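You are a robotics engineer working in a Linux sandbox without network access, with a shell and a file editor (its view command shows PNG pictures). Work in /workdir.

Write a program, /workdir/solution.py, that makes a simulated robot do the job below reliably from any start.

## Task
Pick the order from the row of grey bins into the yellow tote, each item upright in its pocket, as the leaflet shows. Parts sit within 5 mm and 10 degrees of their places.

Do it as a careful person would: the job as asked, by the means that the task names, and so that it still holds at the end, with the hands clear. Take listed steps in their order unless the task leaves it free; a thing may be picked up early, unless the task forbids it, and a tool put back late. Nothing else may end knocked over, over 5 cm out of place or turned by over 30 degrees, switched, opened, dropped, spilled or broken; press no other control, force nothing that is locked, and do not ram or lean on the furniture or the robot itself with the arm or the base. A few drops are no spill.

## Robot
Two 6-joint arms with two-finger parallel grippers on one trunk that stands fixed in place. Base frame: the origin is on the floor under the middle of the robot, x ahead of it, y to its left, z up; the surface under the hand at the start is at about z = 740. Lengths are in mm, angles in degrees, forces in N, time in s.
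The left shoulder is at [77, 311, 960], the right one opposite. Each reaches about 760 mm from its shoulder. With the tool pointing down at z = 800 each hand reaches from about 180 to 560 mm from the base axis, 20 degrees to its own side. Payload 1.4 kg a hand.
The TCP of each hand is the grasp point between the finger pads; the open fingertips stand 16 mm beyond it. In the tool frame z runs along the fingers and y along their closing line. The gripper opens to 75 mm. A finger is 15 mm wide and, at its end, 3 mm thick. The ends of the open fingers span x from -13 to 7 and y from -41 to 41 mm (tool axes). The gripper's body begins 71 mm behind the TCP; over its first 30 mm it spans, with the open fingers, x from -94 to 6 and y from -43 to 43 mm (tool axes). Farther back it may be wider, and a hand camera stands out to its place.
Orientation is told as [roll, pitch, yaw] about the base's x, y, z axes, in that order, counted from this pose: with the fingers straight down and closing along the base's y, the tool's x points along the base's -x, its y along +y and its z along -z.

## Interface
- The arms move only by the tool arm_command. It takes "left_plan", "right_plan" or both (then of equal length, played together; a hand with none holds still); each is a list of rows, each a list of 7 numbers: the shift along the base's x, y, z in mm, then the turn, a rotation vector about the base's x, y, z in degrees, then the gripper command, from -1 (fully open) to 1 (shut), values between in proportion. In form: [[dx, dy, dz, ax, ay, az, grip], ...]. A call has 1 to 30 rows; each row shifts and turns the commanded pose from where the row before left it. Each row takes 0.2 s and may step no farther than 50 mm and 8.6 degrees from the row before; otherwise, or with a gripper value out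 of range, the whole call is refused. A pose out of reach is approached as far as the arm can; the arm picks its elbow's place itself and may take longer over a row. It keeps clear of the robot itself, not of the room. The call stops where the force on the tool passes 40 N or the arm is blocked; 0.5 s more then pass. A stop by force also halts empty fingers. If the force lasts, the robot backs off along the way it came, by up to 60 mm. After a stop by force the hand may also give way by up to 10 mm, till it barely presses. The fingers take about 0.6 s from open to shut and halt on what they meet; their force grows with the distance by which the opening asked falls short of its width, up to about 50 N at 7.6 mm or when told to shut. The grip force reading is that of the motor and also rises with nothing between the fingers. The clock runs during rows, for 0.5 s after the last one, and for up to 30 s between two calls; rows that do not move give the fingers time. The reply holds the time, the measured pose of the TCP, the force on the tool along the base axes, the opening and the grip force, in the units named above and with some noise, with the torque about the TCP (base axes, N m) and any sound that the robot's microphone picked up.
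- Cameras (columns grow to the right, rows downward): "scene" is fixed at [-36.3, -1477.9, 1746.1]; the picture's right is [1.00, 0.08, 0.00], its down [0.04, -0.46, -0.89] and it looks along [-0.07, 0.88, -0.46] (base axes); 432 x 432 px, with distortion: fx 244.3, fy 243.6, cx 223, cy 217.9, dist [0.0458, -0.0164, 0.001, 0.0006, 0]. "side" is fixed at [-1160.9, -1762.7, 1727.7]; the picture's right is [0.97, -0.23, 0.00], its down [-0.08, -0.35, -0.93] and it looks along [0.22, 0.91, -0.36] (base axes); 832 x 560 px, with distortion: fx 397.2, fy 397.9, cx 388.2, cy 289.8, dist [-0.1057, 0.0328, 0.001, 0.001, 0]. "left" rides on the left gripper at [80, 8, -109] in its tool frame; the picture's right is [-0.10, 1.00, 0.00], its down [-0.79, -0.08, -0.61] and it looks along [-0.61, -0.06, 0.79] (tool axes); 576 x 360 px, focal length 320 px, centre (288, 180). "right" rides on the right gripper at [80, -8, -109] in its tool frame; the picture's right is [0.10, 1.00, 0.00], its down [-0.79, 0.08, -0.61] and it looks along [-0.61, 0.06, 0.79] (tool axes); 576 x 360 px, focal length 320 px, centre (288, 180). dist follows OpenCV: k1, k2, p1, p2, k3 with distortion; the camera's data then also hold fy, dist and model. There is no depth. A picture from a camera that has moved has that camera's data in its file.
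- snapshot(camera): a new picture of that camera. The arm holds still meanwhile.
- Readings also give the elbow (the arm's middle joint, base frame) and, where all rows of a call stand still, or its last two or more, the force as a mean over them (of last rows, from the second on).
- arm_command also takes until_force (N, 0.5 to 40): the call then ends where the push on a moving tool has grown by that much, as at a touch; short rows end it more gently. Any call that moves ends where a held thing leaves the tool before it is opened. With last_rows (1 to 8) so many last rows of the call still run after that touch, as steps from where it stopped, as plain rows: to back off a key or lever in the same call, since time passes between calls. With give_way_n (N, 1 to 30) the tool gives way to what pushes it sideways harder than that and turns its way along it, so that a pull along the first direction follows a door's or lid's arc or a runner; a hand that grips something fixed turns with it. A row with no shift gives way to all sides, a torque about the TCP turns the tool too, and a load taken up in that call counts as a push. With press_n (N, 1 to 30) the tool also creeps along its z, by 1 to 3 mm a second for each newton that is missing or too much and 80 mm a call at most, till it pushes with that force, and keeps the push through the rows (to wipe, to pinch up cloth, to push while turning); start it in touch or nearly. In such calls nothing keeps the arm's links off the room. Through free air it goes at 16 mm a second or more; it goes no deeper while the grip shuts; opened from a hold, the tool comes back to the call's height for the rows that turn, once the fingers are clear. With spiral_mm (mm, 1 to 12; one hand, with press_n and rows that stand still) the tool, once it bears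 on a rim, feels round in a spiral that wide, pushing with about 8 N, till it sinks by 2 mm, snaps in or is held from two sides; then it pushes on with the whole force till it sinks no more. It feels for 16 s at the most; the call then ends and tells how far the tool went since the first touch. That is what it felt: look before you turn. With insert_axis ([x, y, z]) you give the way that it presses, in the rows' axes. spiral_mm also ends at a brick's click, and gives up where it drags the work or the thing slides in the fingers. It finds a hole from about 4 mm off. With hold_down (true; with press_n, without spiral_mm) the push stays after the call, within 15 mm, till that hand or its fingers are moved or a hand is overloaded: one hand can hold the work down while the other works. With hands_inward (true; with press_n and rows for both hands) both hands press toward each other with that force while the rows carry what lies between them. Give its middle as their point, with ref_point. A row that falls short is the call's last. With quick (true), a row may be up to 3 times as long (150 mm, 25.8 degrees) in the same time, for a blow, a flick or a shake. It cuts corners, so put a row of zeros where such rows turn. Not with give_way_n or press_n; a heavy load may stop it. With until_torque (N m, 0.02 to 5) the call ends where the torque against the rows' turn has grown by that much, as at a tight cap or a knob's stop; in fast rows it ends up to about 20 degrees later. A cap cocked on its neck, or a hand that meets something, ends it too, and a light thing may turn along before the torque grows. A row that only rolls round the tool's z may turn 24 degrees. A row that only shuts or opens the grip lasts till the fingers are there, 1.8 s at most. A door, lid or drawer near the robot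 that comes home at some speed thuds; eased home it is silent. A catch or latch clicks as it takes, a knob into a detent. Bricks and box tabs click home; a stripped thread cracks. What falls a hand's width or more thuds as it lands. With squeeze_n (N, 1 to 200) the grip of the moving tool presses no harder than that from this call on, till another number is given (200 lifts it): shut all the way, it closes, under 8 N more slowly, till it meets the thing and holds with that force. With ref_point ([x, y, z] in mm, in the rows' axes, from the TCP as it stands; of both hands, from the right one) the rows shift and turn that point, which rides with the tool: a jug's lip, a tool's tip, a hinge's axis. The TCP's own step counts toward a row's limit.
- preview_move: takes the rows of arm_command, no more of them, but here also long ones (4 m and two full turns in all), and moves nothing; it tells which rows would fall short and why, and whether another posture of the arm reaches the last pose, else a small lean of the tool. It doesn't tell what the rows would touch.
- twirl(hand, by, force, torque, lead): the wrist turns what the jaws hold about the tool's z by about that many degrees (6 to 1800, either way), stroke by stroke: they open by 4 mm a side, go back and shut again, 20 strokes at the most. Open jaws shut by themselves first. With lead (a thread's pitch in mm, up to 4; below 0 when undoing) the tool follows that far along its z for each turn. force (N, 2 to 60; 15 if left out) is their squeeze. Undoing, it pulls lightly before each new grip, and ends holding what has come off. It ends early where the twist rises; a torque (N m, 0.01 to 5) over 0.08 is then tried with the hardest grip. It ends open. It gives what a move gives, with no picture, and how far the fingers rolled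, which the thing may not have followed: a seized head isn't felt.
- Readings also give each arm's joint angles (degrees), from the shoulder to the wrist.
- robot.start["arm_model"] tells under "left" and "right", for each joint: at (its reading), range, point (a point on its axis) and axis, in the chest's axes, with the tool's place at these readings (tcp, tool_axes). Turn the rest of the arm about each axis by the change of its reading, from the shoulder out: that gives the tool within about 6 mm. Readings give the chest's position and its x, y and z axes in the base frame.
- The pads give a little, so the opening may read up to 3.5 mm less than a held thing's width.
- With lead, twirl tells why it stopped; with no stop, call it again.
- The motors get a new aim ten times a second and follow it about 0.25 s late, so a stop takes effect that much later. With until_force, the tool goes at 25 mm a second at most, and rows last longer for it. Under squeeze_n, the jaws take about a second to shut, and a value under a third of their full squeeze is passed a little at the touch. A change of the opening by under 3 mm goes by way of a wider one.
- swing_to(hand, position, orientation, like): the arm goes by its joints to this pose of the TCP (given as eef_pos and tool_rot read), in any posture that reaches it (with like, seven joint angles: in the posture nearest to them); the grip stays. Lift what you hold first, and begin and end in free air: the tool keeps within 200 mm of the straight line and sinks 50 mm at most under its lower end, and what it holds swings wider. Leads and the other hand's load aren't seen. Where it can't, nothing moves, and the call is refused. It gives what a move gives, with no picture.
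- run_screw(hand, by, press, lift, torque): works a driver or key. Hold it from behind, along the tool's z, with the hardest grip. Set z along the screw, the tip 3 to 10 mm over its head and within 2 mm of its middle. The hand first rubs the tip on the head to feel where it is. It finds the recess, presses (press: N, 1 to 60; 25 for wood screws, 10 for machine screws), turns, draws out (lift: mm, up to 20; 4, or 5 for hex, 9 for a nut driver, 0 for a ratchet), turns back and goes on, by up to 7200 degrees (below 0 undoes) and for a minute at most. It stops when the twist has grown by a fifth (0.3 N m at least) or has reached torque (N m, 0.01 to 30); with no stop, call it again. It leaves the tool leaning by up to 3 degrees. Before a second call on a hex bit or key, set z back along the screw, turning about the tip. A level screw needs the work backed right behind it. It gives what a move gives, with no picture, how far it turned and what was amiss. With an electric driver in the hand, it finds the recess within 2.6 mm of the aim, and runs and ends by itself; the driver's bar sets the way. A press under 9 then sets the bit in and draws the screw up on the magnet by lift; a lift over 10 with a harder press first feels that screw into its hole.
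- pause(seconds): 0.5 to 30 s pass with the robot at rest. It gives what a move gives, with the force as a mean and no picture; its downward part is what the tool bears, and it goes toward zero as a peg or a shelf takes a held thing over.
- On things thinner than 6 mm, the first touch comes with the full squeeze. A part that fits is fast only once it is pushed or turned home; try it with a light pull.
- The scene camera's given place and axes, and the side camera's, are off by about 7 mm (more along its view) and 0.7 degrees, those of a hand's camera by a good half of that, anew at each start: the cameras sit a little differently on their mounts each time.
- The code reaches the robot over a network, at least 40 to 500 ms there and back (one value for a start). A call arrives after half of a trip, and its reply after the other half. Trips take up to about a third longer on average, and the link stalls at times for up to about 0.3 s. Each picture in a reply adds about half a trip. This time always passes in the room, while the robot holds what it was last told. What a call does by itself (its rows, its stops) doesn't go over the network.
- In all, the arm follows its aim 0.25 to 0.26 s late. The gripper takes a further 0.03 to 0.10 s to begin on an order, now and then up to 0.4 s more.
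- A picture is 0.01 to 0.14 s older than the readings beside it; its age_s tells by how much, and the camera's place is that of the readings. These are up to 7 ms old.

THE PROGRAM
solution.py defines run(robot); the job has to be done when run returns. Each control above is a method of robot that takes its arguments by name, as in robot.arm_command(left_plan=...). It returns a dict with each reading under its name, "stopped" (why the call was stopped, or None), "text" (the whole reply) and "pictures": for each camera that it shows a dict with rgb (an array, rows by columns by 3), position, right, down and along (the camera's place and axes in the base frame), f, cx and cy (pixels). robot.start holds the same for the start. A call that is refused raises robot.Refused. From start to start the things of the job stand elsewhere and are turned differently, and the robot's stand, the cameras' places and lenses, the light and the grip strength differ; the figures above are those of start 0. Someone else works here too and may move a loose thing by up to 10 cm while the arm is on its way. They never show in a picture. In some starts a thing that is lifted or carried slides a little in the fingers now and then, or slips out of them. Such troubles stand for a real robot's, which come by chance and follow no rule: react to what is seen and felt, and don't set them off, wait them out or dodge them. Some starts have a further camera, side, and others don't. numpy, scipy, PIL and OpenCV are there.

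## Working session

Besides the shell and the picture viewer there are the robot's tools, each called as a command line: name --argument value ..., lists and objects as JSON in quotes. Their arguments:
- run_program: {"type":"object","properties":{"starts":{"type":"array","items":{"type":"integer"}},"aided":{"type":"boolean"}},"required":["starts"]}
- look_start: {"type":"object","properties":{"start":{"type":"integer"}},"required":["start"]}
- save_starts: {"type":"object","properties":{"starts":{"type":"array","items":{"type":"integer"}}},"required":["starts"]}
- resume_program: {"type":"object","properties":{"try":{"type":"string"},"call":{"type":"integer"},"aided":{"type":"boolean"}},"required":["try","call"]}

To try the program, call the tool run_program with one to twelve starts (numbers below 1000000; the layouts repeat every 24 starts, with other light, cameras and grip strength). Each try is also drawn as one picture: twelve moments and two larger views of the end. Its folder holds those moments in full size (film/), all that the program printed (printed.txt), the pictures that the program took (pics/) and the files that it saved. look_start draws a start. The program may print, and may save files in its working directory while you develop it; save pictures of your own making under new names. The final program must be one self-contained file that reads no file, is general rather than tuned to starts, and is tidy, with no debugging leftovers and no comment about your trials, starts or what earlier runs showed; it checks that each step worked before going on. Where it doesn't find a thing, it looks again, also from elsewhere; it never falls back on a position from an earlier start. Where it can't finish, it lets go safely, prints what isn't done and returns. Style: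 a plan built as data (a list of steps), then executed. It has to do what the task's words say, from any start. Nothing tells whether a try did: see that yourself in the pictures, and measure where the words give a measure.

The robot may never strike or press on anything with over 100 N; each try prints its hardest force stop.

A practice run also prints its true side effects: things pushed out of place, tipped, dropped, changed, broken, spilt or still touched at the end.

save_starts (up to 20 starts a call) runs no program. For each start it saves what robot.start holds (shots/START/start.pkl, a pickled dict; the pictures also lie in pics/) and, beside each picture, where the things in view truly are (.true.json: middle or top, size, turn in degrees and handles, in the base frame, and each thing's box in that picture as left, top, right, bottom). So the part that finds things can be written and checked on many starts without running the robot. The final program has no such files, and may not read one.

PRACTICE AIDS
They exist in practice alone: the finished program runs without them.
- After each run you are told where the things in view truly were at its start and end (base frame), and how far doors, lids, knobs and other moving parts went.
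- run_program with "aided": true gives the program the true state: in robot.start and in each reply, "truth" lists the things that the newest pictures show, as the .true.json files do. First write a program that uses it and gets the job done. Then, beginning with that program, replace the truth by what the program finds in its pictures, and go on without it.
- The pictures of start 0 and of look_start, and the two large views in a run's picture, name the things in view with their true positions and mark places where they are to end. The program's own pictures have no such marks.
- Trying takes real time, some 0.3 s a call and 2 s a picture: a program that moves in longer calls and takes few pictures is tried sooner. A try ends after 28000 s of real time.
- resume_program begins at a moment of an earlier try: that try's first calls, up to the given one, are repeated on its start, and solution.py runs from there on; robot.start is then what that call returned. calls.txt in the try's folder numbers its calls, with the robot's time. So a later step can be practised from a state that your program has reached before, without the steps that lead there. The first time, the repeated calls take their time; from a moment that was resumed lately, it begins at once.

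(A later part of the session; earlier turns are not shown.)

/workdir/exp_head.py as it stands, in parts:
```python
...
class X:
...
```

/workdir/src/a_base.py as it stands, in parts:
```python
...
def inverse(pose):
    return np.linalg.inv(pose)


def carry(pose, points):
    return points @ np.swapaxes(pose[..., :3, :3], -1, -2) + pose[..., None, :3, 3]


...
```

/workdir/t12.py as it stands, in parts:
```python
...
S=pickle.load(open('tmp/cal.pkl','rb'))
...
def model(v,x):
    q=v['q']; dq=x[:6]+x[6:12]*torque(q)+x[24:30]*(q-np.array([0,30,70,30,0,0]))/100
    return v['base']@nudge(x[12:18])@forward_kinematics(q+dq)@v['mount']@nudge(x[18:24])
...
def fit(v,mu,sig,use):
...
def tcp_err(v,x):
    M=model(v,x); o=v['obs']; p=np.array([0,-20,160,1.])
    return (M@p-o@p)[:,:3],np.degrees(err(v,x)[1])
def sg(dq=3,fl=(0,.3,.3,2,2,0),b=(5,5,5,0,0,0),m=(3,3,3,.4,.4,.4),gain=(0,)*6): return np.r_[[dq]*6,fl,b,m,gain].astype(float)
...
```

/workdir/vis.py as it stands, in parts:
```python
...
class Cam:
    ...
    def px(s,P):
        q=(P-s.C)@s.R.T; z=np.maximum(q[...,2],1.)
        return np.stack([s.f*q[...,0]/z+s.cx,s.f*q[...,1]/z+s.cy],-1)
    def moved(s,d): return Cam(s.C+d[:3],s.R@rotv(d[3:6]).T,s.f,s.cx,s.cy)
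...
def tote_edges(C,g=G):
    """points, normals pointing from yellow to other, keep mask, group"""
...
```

```bash
cd /workdir && cat > t13.py <<'E'
from t12 import *
mu=np.zeros(30)
for k,v in S.items():
    n=len(v['q']); use=np.ones(n,bool)
    while True:
        x,c=fit(v,mu,sg(b=(10,5,5,0,0,0)),np.flatnonzero(use)); a,b=tcp_err(v,x); e=np.linalg.norm(a,axis=1)*use
        if e.max()<4: break
        use[np.argmax(e)]=False
    if not use.all(): print(k,'dropped',np.flatnonzero(~use),np.array(v['n'])[~use],a[~use].round(0).tolist())
    for key in('q','obs','H'): v[key]=v[key][use]
B=(10,5,5,0,0,0)
for name,sig in dict(noflex=sg(fl=(0,)*6,b=B),flex=sg(b=B),tilt=sg(b=(10,5,5,.5,.5,0)),gain=sg(gain=(1,)*6,b=B),nobase=sg(b=(1,1,1,0,0,0))).items():
  mu=np.zeros(30)
  for rep in range(2):
    E=[];X=[];C=[]
    for k,v in S.items():
        n=len(v['q']); x,c=fit(v,mu,sig,np.arange(n)); X.append(x); C.append(c)
        for f in range(3):
            use=np.arange(n)%3!=f; x,_=fit(v,mu,sig,use); a,b=tcp_err(v,x); E.append(np.c_[a,b][~use])
    E=np.vstack(E); X=np.array(X); mu=X.mean(0)
  print(name,'cv rms',E.std(0),'p95',np.percentile(abs(E),95,0),'cost',np.mean(C)); print('   mean',X.mean(0)[sig>0]); print('   std ',X.std(0)[sig>0])
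  if name=='flex': print(X[:,sig>0])
pickle.dump(S,open('tmp/cal2.pkl','wb'))
E
time python3 t13.py
```

```text
('008_start1', 'right') dropped [0] [191] [[4.0, -6.0, -11.0]]
('008_start10', 'left') dropped [7] [176] [[4.0, -8.0, -1.0]]
('008_start13', 'left') dropped [0 1 2] [169 286 321] [[-3.0, -4.0, -11.0], [1.0, 2.0, -10.0], [2.0, 4.0, -4.0]]
('008_start13', 'right') dropped [2] [236] [[-1.0, -69.0, -0.0]]
('008_start17', 'left') dropped [0] [212] [[5.0, -10.0, -15.0]]
('008_start17', 'right') dropped [0 1 5] [218 277 200] [[4.0, 2.0, -11.0], [3.0, -4.0, -6.0], [2.0, -4.0, -2.0]]
('008_start2', 'left') dropped [0 1 2 7] [215 217 180 193] [[1.0, -1.0, -10.0], [2.0, 3.0, -7.0], [4.0, 69.0, -9.0], [3.0, -6.0, -2.0]]
('008_start6', 'left') dropped [1] [229] [[2.0, -2.0, -7.0]]
('008_start6', 'right') dropped [0 1 2] [285 253 186] [[-1.0, 4.0, -8.0], [-1.0, -4.0, -3.0], [1.0, -3.0, -2.0]]
('008_start8', 'left') dropped [0 1] [266 267] [[-0.0, -2.0, -16.0], [-3.0, 3.0, -9.0]]
('008_start8', 'right') dropped [0 1 2] [196 240 158] [[4.0, 8.0, -14.0], [6.0, -2.0, -12.0], [3.0, -1.0, -3.0]]
noflex cv rms [1.36 1.58 1.29 0.23 0.25 0.2 ] p95 [2.96 2.85 3.04 0.49 0.51 0.34] cost 138.32866074584805
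   mean [-0.03  0.18 -0.04  0.83 -0.07 -0.27  1.27  0.79 -2.36  0.54 -0.41 -0.63 -0.04  0.03 -0.01]
   std  [0.52 0.68 1.27 2.56 1.45 3.12 9.05 4.69 5.31 2.7  2.93 3.67 0.28 0.27 0.23]
flex cv rms [1.36 1.44 1.37 0.26 0.18 0.2 ] p95 [3.1  2.9  2.96 0.54 0.39 0.34] cost 101.7365545053035
   mean [-0.01 -0.56 -0.22  0.93 -0.05 -0.26  0.03  0.05  0.38 -0.49  2.02  0.67 -4.08  0.65 -0.61  0.32  0.02  0.01 -0.03]
   std  [0.54 1.07 1.1  2.34 1.45 3.12 0.03 0.22 0.21 0.85 9.02 4.58 2.83 2.62 2.48 3.6  0.22 0.22 0.17]
[[  0.08   2.54  -3.94   6.72   1.58  -1.67  -0.05   0.04   0.57  -1.83  13.42  -0.69 -11.83   1.67   2.32   0.67   0.02  -0.03  -0.14]
 [  0.2    2.05   0.02   3.71  -1.48  -0.27  -0.04  -0.54   1.11  -1.83   8.75   2.42  -5.46   2.07  -2.59  -1.34   0.29  -0.11  -0.19]
 [ -0.87  -0.43  -0.63   0.15   2.21   3.88   0.05   0.07   0.43  -1.09   0.51  -3.86  -3.8   -4.89  -0.69  -3.75   0.17  -0.31   0.09]
 [  0.36  -0.85   0.22   2.25  -2.39   2.34   0.06   0.02   0.5   -1.14  10.16   3.67  -3.81   5.75  -0.99  -4.26   0.26   0.03  -0.2 ]
 [ -0.35   0.07   0.84   1.8   -1.15  -8.6    0.03  -0.11   0.56  -1.31  10.63  12.51  -3.07   0.24  -1.15   6.23   0.48  -0.17  -0.33]
 [ -0.16  -0.19  -1.24   3.22  -1.87   2.24   0.05   0.1    0.41  -1.15   8.53   5.92  -6.25   1.88  -0.8   -1.52   0.11   0.05  -0.  ]
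 [  0.35  -1.71   0.77  -0.92   0.23   2.8    0.09  -0.1    0.32  -1.05  -5.3   -6.42  -6.82  -1.85  -1.81   5.03   0.16  -0.13   0.05]
 [  0.29  -0.35  -1.54   3.28  -0.76  -5.28  -0.     0.28   0.18   0.05  11.86  -2.34  -5.84   4.72  -0.58   3.21   0.09   0.54   0.07]
 [  0.26  -0.37   0.21  -3.23   1.14   3.27   0.05  -0.02   0.31  -1.03 -16.54  -6.35   3.25   0.1   -0.98  -4.75   0.07  -0.09  -0.01]
 [  0.63  -0.87   0.12  -0.84  -1.83   1.17   0.05   0.05   0.35  -0.43  -2.69  -1.54  -2.32   2.04   2.95   0.16  -0.16  -0.31  -0.32]
 [  0.6   -1.12  -0.42   0.59   0.44  -4.23   0.01   0.28   0.15  -0.26  -1.66  -3.6   -5.57  -0.62  -7.28   2.17  -0.19  -0.14  -0.18]
 [ -0.19  -0.61   0.94  -2.26   1.51   1.98   0.06  -0.18   0.33   0.42  -9.23  -6.37  -2.18   4.38  -2.47  -2.69  -0.15   0.26   0.04]
 [ -0.28  -1.29  -0.31   1.32   0.58   1.07   0.05   0.23   0.35   0.29   7.6    1.93  -2.25  -2.33  -1.26  -1.39   0.07  -0.06   0.09]
 [  0.38  -0.92  -0.47  -0.39  -1.91  -1.01  -0.01   0.28   0.21   0.87  -1.1    4.76  -4.63   2.71   1.58   4.15  -0.12   0.02  -0.15]
 [  0.7   -0.45  -0.44  -2.46  -1.01  -2.4    0.02   0.15   0.2   -0.29 -14.93   1.35  -0.49  -1.07   0.3   -0.03  -0.1    0.02   0.01]
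 [  0.79  -0.26  -0.13   2.55  -1.4   -2.48   0.03   0.03   0.45   0.48  11.05  -1.75  -1.77  -1.27   1.05   0.08  -0.02  -0.23  -0.18]
 [ -0.28  -0.6    0.    -1.86   0.81  -3.43   0.06  -0.16   0.51   1.33 -12.24   3.47  -4.14  -0.37   3.76   7.92  -0.05   0.12   0.05]
 [ -0.66  -0.86  -0.91   0.49   1.37   0.25   0.04   0.16   0.53   0.15  -1.4    0.17  -4.99   0.42  -2.62  -3.99   0.37   0.04   0.02]
 [ -0.53  -0.4    1.64   3.42   0.83   0.66   0.07  -0.42   0.49   0.07  11.79   5.38  -4.91  -2.63  -2.99  -5.    -0.36   0.43   0.47]
 [ -1.38  -2.     0.67   0.39   1.77   3.49   0.06   0.15   0.27  -1.53   1.44   2.61  -3.89   3.53   3.87   3.67  -0.31   0.13  -0.01]
 [ -0.34  -2.06   0.53   1.     1.67   1.82   0.03   0.34   0.14  -0.48   8.29  -1.17  -2.09  -2.14  -2.17   2.28   0.21  -0.15   0.03]
 [  0.08  -1.66  -0.69   1.61  -1.52  -1.23   0.05   0.34   0.12  -0.94   5.49   4.71  -6.94   1.87  -0.98   0.11  -0.29   0.33   0.13]]
tilt cv rms [1.28 1.19 1.28 0.14 0.16 0.13] p95 [2.6  2.29 2.57 0.28 0.33 0.24] cost 56.83948153098067
   mean [-0.   -0.1  -0.63  0.99 -0.1  -0.24  0.04  0.09  0.39  0.13  2.44  0.67 -6.3   0.01 -0.74  0.65  0.28 -0.31  0.2   0.02 -0.02]
   std  [0.57 1.11 1.05 2.36 1.36 3.18 0.04 0.22 0.2  0.91 9.47 4.68 2.6  0.22 0.26 2.35 2.53 3.58 0.19 0.21 0.17]
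gain cv rms [1.33 1.57 1.32 0.25 0.19 0.23] p95 [2.87 3.03 2.88 0.55 0.42 0.4 ] cost 88.33196063352719
   mean [-0.03 -0.63 -0.16  0.88 -0.04 -0.26  0.05  0.01  0.66 -0.72  1.99  0.68 -4.1   0.6  -0.49  0.51 -0.09 -0.   -0.04 -0.03  0.17  0.3   0.46 -0.08  0.23]
   std  [0.58 1.29 0.96 2.12 1.46 3.12 0.08 0.18 0.29 0.52 9.36 4.5  2.57 2.54 2.58 3.67 0.28 0.21 0.17 0.39 0.62 0.56 0.34 0.26 0.64]
nobase cv rms [1.99 2.77 2.5  0.29 0.26 0.21] p95 [4.37 4.94 3.43 0.6  0.59 0.35] cost 161.7114405740488
   mean [-0.03  0.01 -0.59  0.65 -0.03 -0.26  0.01  0.13  0.29 -0.62  1.03  0.14 -1.14  0.77 -1.1   0.77  0.02 -0.01 -0.05]
   std  [0.48 1.54 2.23 2.29 1.46 3.11 0.06 0.31 0.31 0.87 5.22 2.49 0.88 2.84 2.7  3.88 0.25 0.29 0.25]
real	0m23.681s
user	0m23.781s
sys	0m0.052s
```

```bash
cd /workdir && cat > t14.py <<'E'
from t12 import *
mu=np.zeros(30); B=(10,5,5,1,1,0); mu[16]=-.7; mu[14]=-6
for k,v in S.items():
    n=len(v['q']); use=np.ones(n,bool)
    while True:
        x,c=fit(v,mu,sg(b=B),np.flatnonzero(use)); a,b=tcp_err(v,x); e=np.linalg.norm(a,axis=1)*use
        if e.max()<6: break
        use[np.argmax(e)]=False
    if not use.all(): print(k,'dropped',np.flatnonzero(~use),np.array(v['n'])[~use],a[~use].round(0).tolist())
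    if k[0] in('008_start8','008_start17'): print(k,np.c_[v['q'],a,b].round(1))
    for key in('q','obs','H'): v[key]=v[key][use]
for name,sig in dict(noflex=sg(fl=(0,)*6,b=B),flex=sg(b=B),gain=sg(gain=(1,)*6,b=B)).items():
  mu=np.zeros(30)
  for rep in range(2):
    E=[];X=[];C=[]
    for k,v in S.items():
        n=len(v['q']); x,c=fit(v,mu,sig,np.arange(n)); X.append(x); C.append(c)
        for f in range(3):
            use=np.arange(n)%3!=f; x,_=fit(v,mu,sig,use); a,b=tcp_err(v,x); E.append(np.c_[a,b][~use])
    E=np.vstack(E); X=np.array(X); mu=X.mean(0)
  print(name,'cv rms',E.std(0),'p95',np.percentile(abs(E),95,0),'cost',np.mean(C)); print('   mean',X.mean(0)[sig>0]); print('   std ',X.std(0)[sig>0])
  if name=='flex': print(X[:,sig>0])
pickle.dump(S,open('tmp/cal2.pkl','wb'))
E
time python3 t14.py
```

```text
('008_start1', 'right') dropped [0] [191] [[3.0, -7.0, -13.0]]
('008_start10', 'left') dropped [7] [176] [[4.0, -8.0, -1.0]]
('008_start13', 'left') dropped [0 1] [169 286] [[1.0, -4.0, -8.0], [4.0, 1.0, -7.0]]
('008_start13', 'right') dropped [2] [236] [[-1.0, -68.0, -2.0]]
('008_start17', 'left') dropped [0] [212] [[5.0, -12.0, -15.0]]
('008_start17', 'left') [[  9.9   7.   92.8  80.1  -0.2  -0.1   4.8 -11.5 -15.5   0.1  -0.9   0.5]
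 [-60.2   7.2  92.6  80.3  -0.1  -0.2   1.3  -2.5  -3.   -0.   -0.1   0.2]
 [-26.1  55.6  33.3  79.8   3.9 -18.7   0.1  -0.1  -0.6  -0.   -0.   -0.1]
 [-25.8  62.8  30.2  58.   -5.1   9.2   0.1   0.1   0.4  -0.1   0.   -0. ]
 [-29.8  50.3  62.1  25.6  15.9 -16.5  -0.7  -1.1   0.1   0.2   0.    0. ]
 [-26.6  25.7 108.7 -11.8   0.2  -0.2   1.3   1.9  -0.   -0.1   0.   -0.1]]
('008_start17', 'right') dropped [0 1] [218 277] [[4.0, 3.0, -10.0], [1.0, -5.0, -8.0]]
('008_start17', 'right') [[-10.1   7.   92.4  80.4   0.3  -0.2   4.3   3.5 -10.4  -0.   -0.4  -0.1]
 [ 39.8   6.9  93.   80.2   0.3  -0.2   1.1  -4.9  -8.    0.    0.    0. ]
 [ 22.2  55.5  32.9  79.8  -3.7  19.2  -0.2   0.6  -0.   -0.1   0.    0. ]
 [ 21.8  59.7  35.5  55.2   4.8  -9.    0.   -0.1   0.    0.    0.   -0. ]
 [ 26.   44.2  72.9  20.7 -16.   16.8  -0.    0.    0.2   0.   -0.    0.1]
 [ 22.7  21.6 115.1 -14.5  -0.4   0.1   1.4  -4.1  -0.2   0.2   0.1   0.6]]
('008_start2', 'left') dropped [0 2 7] [215 180 193] [[2.0, -2.0, -7.0], [4.0, 67.0, -8.0], [4.0, -7.0, -0.0]]
('008_start6', 'left') dropped [1] [229] [[2.0, -3.0, -8.0]]
('008_start6', 'right') dropped [0] [285] [[2.0, 2.0, -7.0]]
('008_start8', 'left') dropped [0] [266] [[5.0, -1.0, -10.0]]
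('008_start8', 'left') [[ 10.    7.3  92.6  80.   -0.1  -0.    4.8  -0.9 -10.   -0.3  -0.4  -0.5]
 [-39.7   7.6  91.4  80.9  -0.2   0.2   1.4   0.7  -4.7  -0.1  -0.2  -0.1]
 [-22.5  55.8  32.9  79.7   3.8 -18.8   0.4  -0.    0.3   0.    0.    0. ]
 [-22.   60.2  34.8  55.2  -5.1   9.    0.2   0.6  -0.2  -0.1   0.   -0. ]
 [-26.2  44.   73.7  20.   16.2 -16.7  -1.   -1.4   0.6   0.2  -0.1   0. ]
 [-22.7  21.7 115.2 -14.8   0.1  -0.1   0.9   0.8   0.1  -0.    0.1  -0. ]]
('008_start8', 'right') dropped [0 1] [196 240] [[6.0, 8.0, -12.0], [6.0, -1.0, -11.0]]
('008_start8', 'right') [[-10.    7.6  91.7  80.6   0.1   0.2   5.6   7.8 -12.1   0.1  -0.4   0.1]
 [ 40.1   7.6  92.   80.2   0.2   0.2   6.3  -1.5 -10.9   0.1  -0.4   0.2]
 [ 59.9   6.7  93.3  80.1   0.2  -0.1   3.4   0.1  -4.2   0.2  -0.1   0.1]
 [ 26.   53.2  38.3  76.6  -3.8  19.   -0.3   0.8  -0.6  -0.    0.    0.1]
 [ 25.7  61.   33.3  56.8   5.2  -9.2   0.1  -0.2   0.6   0.1  -0.   -0. ]
 [ 29.6  49.9  62.6  25.6 -15.9  16.7  -0.4   0.4  -0.1  -0.1  -0.   -0. ]
 [ 26.3  25.7 109.4 -12.6  -0.1   0.2   0.9  -1.3   0.2   0.1   0.    0.1]]
noflex cv rms [1.38 1.32 1.45 0.21 0.26 0.15] p95 [2.84 2.55 2.85 0.46 0.55 0.3 ] cost 108.1732343678421
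   mean [-0.01  0.94 -0.25  0.82 -0.11 -0.25  1.33  0.75 -2.79 -0.03 -0.72  0.55 -0.03 -1.16 -0.    0.04 -0.  ]
   std  [0.57 0.51 1.14 2.62 1.39 3.17 9.62 4.76 5.27 0.32 0.3  2.45 2.9  3.57 0.26 0.26 0.22]
flex cv rms [1.36 1.16 1.58 0.17 0.18 0.13] p95 [2.94 2.26 3.17 0.3  0.33 0.26] cost 60.40440151437183
   mean [-0.01  0.05 -0.68  1.03 -0.13 -0.26  0.05  0.07  0.42  0.19  2.35  0.68 -6.59  0.03 -0.85  0.74  0.55 -0.74  0.18  0.04 -0.01]
   std  [0.58 0.91 1.08 2.35 1.37 3.17 0.03 0.21 0.18 0.92 9.41 4.72 2.57 0.22 0.33 2.27 2.69 3.55 0.19 0.22 0.17]
[[ -0.03   2.68  -4.12   6.75   1.23  -1.84  -0.05   0.07   0.52  -1.28  14.13   0.77 -12.24   0.29  -0.24   1.79   2.47   0.3    0.06  -0.    -0.13]
 [  0.26   2.25  -0.22   3.76  -1.24  -0.16  -0.04  -0.51   1.05  -1.24   9.34   1.77  -5.95  -0.11  -0.3    1.97  -2.48  -1.68   0.34  -0.12  -0.19]
 [ -0.99   0.12  -0.79   0.23   1.8    3.66   0.05   0.08   0.36  -0.82   1.87  -2.57  -4.44   0.    -0.63  -4.78  -0.48  -4.21   0.18  -0.26   0.11]
 [  0.38  -0.34   0.2    2.24  -2.32   2.37   0.05   0.02   0.49  -0.64  10.31   3.42  -4.12   0.15  -0.5    5.73  -0.95  -4.42   0.28   0.03  -0.2 ]
 [ -0.64   0.42   0.33   2.04  -2.09  -9.09   0.04  -0.07   0.44  -0.3   13.39  15.58  -4.66   0.58  -0.85   0.61  -0.91   5.42   0.51  -0.08  -0.29]
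 [ -0.08   0.32  -1.3    3.25  -1.64   2.36   0.05   0.1    0.39  -0.67   9.06   5.07  -6.69   0.02  -0.54   1.8   -0.74  -1.77   0.13   0.03  -0.01]
 [  0.33  -1.25   0.44  -0.91  -0.02   2.7    0.09  -0.06   0.34  -0.6   -5.6   -6.2   -8.78   0.13  -0.58  -1.29  -0.91   4.58   0.33  -0.11   0.04]
 [  0.42  -0.55  -1.63   3.35  -0.19  -4.9    0.01   0.3    0.16   0.88  13.71  -3.63  -8.05  -0.38  -0.48   4.46  -0.23   2.45   0.28   0.45   0.02]
 [  0.2    0.39  -1.19  -3.25   0.67   3.15   0.05   0.2    0.26  -0.32 -17.19  -6.02   0.08  -0.    -1.02   1.49   0.44  -5.17   0.42   0.    -0.  ]
 [  0.74  -0.16  -0.51  -0.8   -1.46   1.34   0.06   0.14   0.37   0.23  -2.79  -2.02  -6.24   0.13  -1.06   0.75   4.67  -0.4    0.17  -0.37  -0.3 ]
 [  0.42  -0.12  -2.08   0.73  -0.45  -4.61   0.06   0.43   0.41   0.7   -0.69  -0.98  -8.43  -0.12  -1.29  -0.29  -5.76  -0.13  -0.08   0.23   0.08]
 [ -0.01   0.06  -0.21  -2.22   2.07   2.33   0.07  -0.01   0.34   1.62  -9.6   -6.74  -7.21  -0.28  -1.27   2.1   -0.17  -3.75   0.36   0.21   0.12]
 [ -0.07  -0.4   -0.25   1.57   0.27   1.18   0.06   0.15   0.44   0.18   6.72   0.29  -5.34  -0.31  -1.    -1.77   0.12  -1.96   0.05  -0.05   0.07]
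 [  0.47  -1.25  -0.56  -0.38  -1.23  -0.69   0.04   0.33   0.14   1.6    0.03   2.91  -7.22  -0.3   -0.81   2.91   2.35   3.93   0.09  -0.13  -0.27]
 [  0.84  -0.13  -1.25  -2.26  -1.99  -2.52   0.07   0.21   0.24   0.7  -15.09   0.74  -3.44   0.19  -1.07  -0.     1.74  -1.45   0.01   0.23   0.12]
 [  0.85   0.51  -1.12   2.73  -0.91  -2.32   0.04   0.15   0.56   1.14  10.47  -1.82  -7.3   -0.09  -1.18  -3.     3.55  -1.1    0.3   -0.27  -0.12]
 [ -0.36   0.18  -0.81  -1.76   0.5   -3.58   0.07  -0.04   0.51   1.85 -12.44   3.72  -7.5    0.09  -1.03   0.71   5.23   7.14   0.16   0.19   0.04]
 [ -0.59  -0.72  -1.15   0.64   1.59   0.37   0.05   0.18   0.51   0.65  -0.9   -0.04  -7.82   0.05  -0.43  -0.11  -1.62  -4.64   0.52   0.     0.02]
 [ -0.62   0.24   1.14   3.72   0.32   0.47   0.09  -0.41   0.56   0.7   11.55   5.29 -11.02   0.04  -1.1   -0.75  -0.46  -6.34  -0.04   0.54   0.46]
 [ -1.32   0.01  -0.29   0.55   2.09   3.6    0.05   0.14   0.37  -0.85   0.1    2.1   -7.05   0.29  -1.27   2.61   6.63   1.37  -0.18  -0.03  -0.09]
 [ -0.57  -0.79   0.9    1.15   1.08   1.48   0.07   0.01   0.52   0.91   9.36  -0.41  -3.77   0.18  -0.78   0.15  -0.1   -2.87   0.22   0.15   0.14]
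 [  0.18  -0.35  -0.41   1.53  -0.99  -0.94   0.07   0.2    0.25  -0.31   5.91   3.65  -7.71   0.08  -1.23   1.2   -0.32  -1.6   -0.15   0.17   0.05]]
gain cv rms [1.16 1.15 1.29 0.15 0.18 0.15] p95 [2.29 2.37 2.44 0.3  0.37 0.28] cost 47.05462628548958
   mean [-0.02  0.16 -0.83  0.69 -0.11 -0.25  0.06  0.04  0.97 -0.16  1.49  0.72 -6.45  0.01 -0.88  0.66  0.93 -0.48  0.15  0.02 -0.02 -0.29  0.23  0.53  0.91  0.07  0.02]
   std  [0.65 1.11 0.99 2.13 1.38 3.19 0.08 0.17 0.35 0.55 9.97 4.65 2.29 0.2  0.33 2.16 2.74 3.46 0.21 0.21 0.17 0.4  0.63 0.69 0.57 0.24 0.54]
real	0m15.330s
user	0m15.447s
sys	0m0.040s
```

```bash
cd /workdir && cat > t15.py <<'E'
from t12 import *
from vis import tote_edges,G,Cam
D=pickle.load(open('tmp/fits2.pkl','rb'))
bad={('008_start13','right',236),('008_start2','left',180)}
def pose_fit(d,f,k1,bias):
    P=tote_edges(d['cam'].C)[0][d['info']['idx']]; n,tg=d['info']['n'],d['info']['tg']
    c=np.array([287.5,179.5]); u=(tg-c)/320.5; tg=c+(tg-c)*(1-k1*(u**2).sum(1))[:,None]
    cam=Cam(d['cam'].C,d['cam'].R,f)
    for it in range(4):
        res=lambda k:((k.px(P)-tg)*n).sum(1)+bias
        r=res(cam); J=np.stack([(res(cam.moved(np.eye(6)[k]*e))-r)/e for k,e in enumerate([.01]*3+[1e-5]*3)],1)
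        w=1/(1+(r/.6)**2)**2; H=J.T@(J*w[:,None])+np.diag([1e-2]*3+[1]*3); cam=cam.moved(-np.linalg.solve(H,J.T@(w*r)))
    return cam,H,np.log1p((res(cam)/.3)**2).mean()
def P4(R,C):
    M=np.eye(4); M[:3,:3]=R; M[:3,3]=C; return M
S0=pickle.load(open('tmp/cal.pkl','rb'))
for f,k1,bias in[(320.5,0,0),(316,0,0),(325,0,0),(320.5,.02,0),(320.5,-.02,0),(320.5,0,.3),(320.5,0,-.3)]:
    C=[];PX=[];E=[];X=[]
    for k,v in S0.items():
        ds=[d for d in D if d['run']==k[0] and d['l']['hand']==k[1] and len(d['info']['r'])>150 and np.median(abs(d['info']['r']))<.25]
        keep=np.array([(*k,len(d['info']['r'])) not in bad for d in ds])
        fs=[pose_fit(d,f,k1,bias) for d in ds]; v=dict(v)
        v['obs']=np.array([P4(d['Rt'],d['c'])@P4(a[0].R.T,a[0].C) for d,a in zip(ds,fs)])[keep]; v['H']=np.array([a[1] for a in fs])[keep]; v['q']=v['q'][keep]
        x,c=fit(v,np.zeros(30),sg(b=(10,5,5,1,1,0)),np.arange(keep.sum())); C.append(c); PX+=[a[2] for a in fs]; a,b=tcp_err(v,x); E.append(np.c_[a,b]); X.append(x)
    print(f,k1,bias,'cost',np.mean(C).round(1),'px',np.mean(PX).round(4),np.vstack(E).std(0),np.mean(X,0)[:24])
E
time python3 t15.py
```

```text
320.5 0 0 cost 80.8 px 0.4201 [1.36 1.52 2.25 0.12 0.15 0.14] [-0.02  0.08 -0.31  0.87 -0.14 -0.28  0.    0.05  0.    0.48  0.03  0.    2.11  0.86 -4.78  0.07 -0.7   0.    0.58  0.07 -0.82  0.12  0.02 -0.02]
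316 0 0 cost 112.6 px 0.4725 [1.55 1.75 2.49 0.14 0.19 0.17] [-0.01  0.52 -0.82  0.98 -0.15 -0.27  0.    0.02  0.09  0.03  0.23  0.    1.8   0.94 -7.54  0.07 -0.56  0.    0.65  3.4   0.56  0.03  0.02 -0.02]
325 0 0 cost 99.6 px 0.4777 [1.49 1.62 2.38 0.14 0.15 0.16] [-0.02 -0.34  0.15  0.8  -0.12 -0.28  0.    0.08 -0.07  0.87 -0.16  0.    2.64  0.76 -1.91  0.08 -0.81  0.    0.59 -3.34 -2.45  0.19  0.01 -0.03]
320.5 0.02 0 cost 194.4 px 0.5437 [2.64 2.59 3.86 0.23 0.22 0.23] [-0.01  0.19 -0.17  1.   -0.14 -0.26  0.    0.07  0.03  0.47 -1.02  0.    2.49  0.71 -6.91  0.15 -1.44  0.    0.73  0.23 -1.54  0.17  0.02 -0.03]
320.5 -0.02 0 cost 113.0 px 0.5452 [1.64 1.89 2.12 0.17 0.16 0.23] [-0.01  0.09 -0.55  0.81 -0.12 -0.29  0.    0.02 -0.03  0.44  1.24  0.    1.79  0.88 -2.41  0.02  0.08  0.    0.53 -0.21 -0.51  0.08 -0.   -0.03]
320.5 0 0.3 cost 78.8 px 0.5493 [1.45 2.37 2.15 0.12 0.16 0.18] [-0.01  0.21 -0.3   0.76 -0.14 -0.28  0.    0.04 -0.    0.49  0.17  0.    2.34  0.79 -3.87  0.09 -0.6   0.    0.59 -0.05 -0.82  0.11  0.01 -0.03]
320.5 0 -0.3 cost 125.4 px 0.9351 [1.95 2.32 3.29 0.19 0.23 0.23] [-0.04 -0.08 -0.18  0.99 -0.13 -0.29  0.    0.06 -0.03  0.49  0.21  0.    1.87  1.08 -5.44  0.06 -0.8   0.    0.55  0.11 -1.1   0.17  0.03 -0.01]
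real	0m8.800s
user	0m8.905s
sys	0m0.040s
```

```bash
cd /workdir && cat > t16.py <<'E'
from t12 import *
from vis import tote_edges,G,Cam
D=pickle.load(open('tmp/fits2.pkl','rb'))
bad={('008_start13','right',236),('008_start2','left',180)}
S0=pickle.load(open('tmp/cal.pkl','rb'))
def P4(R,C):
    M=np.eye(4); M[:3,:3]=R; M[:3,3]=C; return M
for k,v in S0.items():
    ds=[d for d in D if d['run']==k[0] and d['l']['hand']==k[1] and len(d['info']['r'])>150 and np.median(abs(d['info']['r']))<.25]
    keep=np.array([(*k,len(d['info']['r'])) not in bad for d in ds]); ds=[d for d,a in zip(ds,keep) if a]; v['q']=v['q'][keep]
    TE=[tote_edges(d['cam'].C) for d in ds]
    P=[carry(P4(d['Rt'],d['c']),t[0][d['info']['idx']]) for d,t in zip(ds,TE)]; GR=np.concatenate([t[3][d['info']['idx']] for d,t in zip(ds,TE)])
    out=[]
    for extra in([0,0,0,0,0],[5,.03,3,3,0],[0,0,0,0,1]):
      sig=np.r_[sg(b=(10,5,5,1,1,0)),extra]; free=sig>0
      def res(y,raw=False):
        x=np.zeros(35); x[free]=y*sig[free]; M=model(v,x[:30]); o=[]
        for m,p,d in zip(M,P,ds):
            q=carry(inverse(m),p); u=q[:,:2]/q[:,2:]; u=u*(1+x[31]*(u**2).sum(1))[:,None]
            o.append(((u*(320.5+x[30])+[287.5+x[32],179.5+x[33]]-d['info']['tg'])*d['info']['n']).sum(1)+x[34])
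        if raw: return x,o
        o=np.concatenate(o); return np.r_[np.sign(o)*np.sqrt(np.log1p((o/sc)**2))*.5,y]
      y=np.zeros(free.sum())
      for sc in(10,1,.4): y=least_squares(res,y,method='lm',max_nfev=200).x
      x,o=res(y,True); out.append((np.median(abs(np.concatenate(o))).round(3),x[30:][np.array(extra)>0]))
      if not any(extra): per=[np.median(abs(a)).round(2) for a in o]; oo=np.concatenate(o); g=np.array([np.median(oo[GR==i]) for i in range(6)])
    print(k,out,g)
E
time python3 t16.py
```

```text
('005_start0', 'left') [(np.float64(0.431), array([], dtype=float64)), (np.float64(0.385), array([ 4.18, -0.01, -2.74,  1.93])), (np.float64(0.427), array([0.07]))] [-0.11 -0.1   0.01 -0.06  0.02 -0.12]
('005_start0', 'right') [(np.float64(0.459), array([], dtype=float64)), (np.float64(0.467), array([-1.98, -0.01, -1.76,  0.05])), (np.float64(0.461), array([0.1]))] [-0.01 -0.13 -0.03 -0.11 -0.14 -0.08]
('005_start18', 'left') [(np.float64(0.321), array([], dtype=float64)), (np.float64(0.314), array([-0.26,  0.  , -1.1 ,  1.66])), (np.float64(0.312), array([0.11]))] [-0.19 -0.12 -0.24 -0.05 -0.09 -0.06]
('005_start18', 'right') [(np.float64(0.301), array([], dtype=float64)), (np.float64(0.295), array([ 1.28, -0.  , -1.3 ,  1.65])), (np.float64(0.284), array([0.11]))] [-0.06 -0.1  -0.21 -0.05 -0.09 -0.15]
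('005_start4', 'left') [(np.float64(0.419), array([], dtype=float64)), (np.float64(0.417), array([ 3.67, -0.  , -1.31, -0.07])), (np.float64(0.418), array([0.08]))] [-0.11 -0.1  -0.23 -0.03 -0.03 -0.09]
('005_start4', 'right') [(np.float64(0.295), array([], dtype=float64)), (np.float64(0.291), array([-0.74, -0.  , -0.23,  1.17])), (np.float64(0.276), array([0.13]))] [-0.17 -0.14 -0.37 -0.13 -0.08 -0.09]
('008_start1', 'left') [(np.float64(0.189), array([], dtype=float64)), (np.float64(0.186), array([-0.06, -0.  ,  0.51,  2.77])), (np.float64(0.19), array([0.08]))] [-0.13 -0.2  -0.18 -0.14 -0.05  0.  ]
('008_start1', 'right') [(np.float64(0.174), array([], dtype=float64)), (np.float64(0.174), array([ 0.91,  0.  , -0.08,  2.04])), (np.float64(0.153), array([0.13]))] [-0.16 -0.11 -0.25 -0.04 -0.1  -0.1 ]
('008_start10', 'left') [(np.float64(0.165), array([], dtype=float64)), (np.float64(0.158), array([ 0.13, -0.  ,  0.77,  0.73])), (np.float64(0.162), array([0.09]))] [-0.12 -0.1  -0.24 -0.07 -0.05 -0.02]
('008_start10', 'right') [(np.float64(0.174), array([], dtype=float64)), (np.float64(0.172), array([ 0.34, -0.  , -0.9 ,  1.81])), (np.float64(0.153), array([0.13]))] [-0.08 -0.13 -0.14 -0.14 -0.14 -0.11]
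('008_start13', 'left') [(np.float64(0.202), array([], dtype=float64)), (np.float64(0.193), array([-0.33, -0.  , -0.44,  0.8 ])), (np.float64(0.196), array([0.09]))] [-0.29 -0.27 -0.34 -0.1  -0.01  0.04]
('008_start13', 'right') [(np.float64(0.137), array([], dtype=float64)), (np.float64(0.135), array([ 0.53, -0.  , -0.18,  0.51])), (np.float64(0.12), array([0.1]))] [-0.04 -0.13 -0.14 -0.09 -0.08 -0.09]
('008_start17', 'left') [(np.float64(0.221), array([], dtype=float64)), (np.float64(0.221), array([ 0.63,  0.  , -0.  ,  0.49])), (np.float64(0.206), array([0.1]))] [-0.32 -0.22 -0.34 -0.04 -0.05 -0.01]
('008_start17', 'right') [(np.float64(0.187), array([], dtype=float64)), (np.float64(0.178), array([ 1.27,  0.  , -0.45,  0.72])), (np.float64(0.182), array([0.13]))] [-0.27 -0.13 -0.27 -0.05 -0.09 -0.06]
('008_start2', 'left') [(np.float64(0.175), array([], dtype=float64)), (np.float64(0.175), array([-0.51, -0.  ,  0.4 , -0.12])), (np.float64(0.17), array([0.09]))] [-0.24 -0.16 -0.32 -0.05 -0.03  0.01]
('008_start2', 'right') [(np.float64(0.172), array([], dtype=float64)), (np.float64(0.172), array([0.68, 0.  , 0.15, 0.5 ])), (np.float64(0.163), array([0.08]))] [-0.   -0.12 -0.13 -0.06 -0.07 -0.11]
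('008_start3', 'left') [(np.float64(0.2), array([], dtype=float64)), (np.float64(0.189), array([2.2 , 0.  , 0.12, 2.57])), (np.float64(0.178), array([0.13]))] [-0.19 -0.18 -0.12 -0.1  -0.11 -0.06]
('008_start3', 'right') [(np.float64(0.168), array([], dtype=float64)), (np.float64(0.169), array([ 0.58, -0.  ,  0.21,  0.81])), (np.float64(0.152), array([0.13]))] [-0.15 -0.16 -0.28 -0.07 -0.09 -0.08]
('008_start6', 'left') [(np.float64(0.184), array([], dtype=float64)), (np.float64(0.184), array([ 0.19,  0.  ,  0.29, -0.12])), (np.float64(0.178), array([0.11]))] [-0.14 -0.15 -0.21 -0.06 -0.07 -0.05]
('008_start6', 'right') [(np.float64(0.188), array([], dtype=float64)), (np.float64(0.184), array([-0.18, -0.  ,  0.3 ,  0.19])), (np.float64(0.159), array([0.14]))] [-0.2  -0.22 -0.16 -0.08 -0.12 -0.08]
('008_start8', 'left') [(np.float64(0.158), array([], dtype=float64)), (np.float64(0.158), array([ 1.12,  0.  , -0.29,  1.78])), (np.float64(0.154), array([0.11]))] [-0.17 -0.21 -0.3  -0.08 -0.04 -0.02]
('008_start8', 'right') [(np.float64(0.18), array([], dtype=float64)), (np.float64(0.171), array([0.28, 0.  , 1.65, 1.21])), (np.float64(0.17), array([0.14]))] [-0.31 -0.04 -0.33 -0.04 -0.12 -0.07]
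real	0m28.470s
user	0m28.334s
sys	0m0.284s
```

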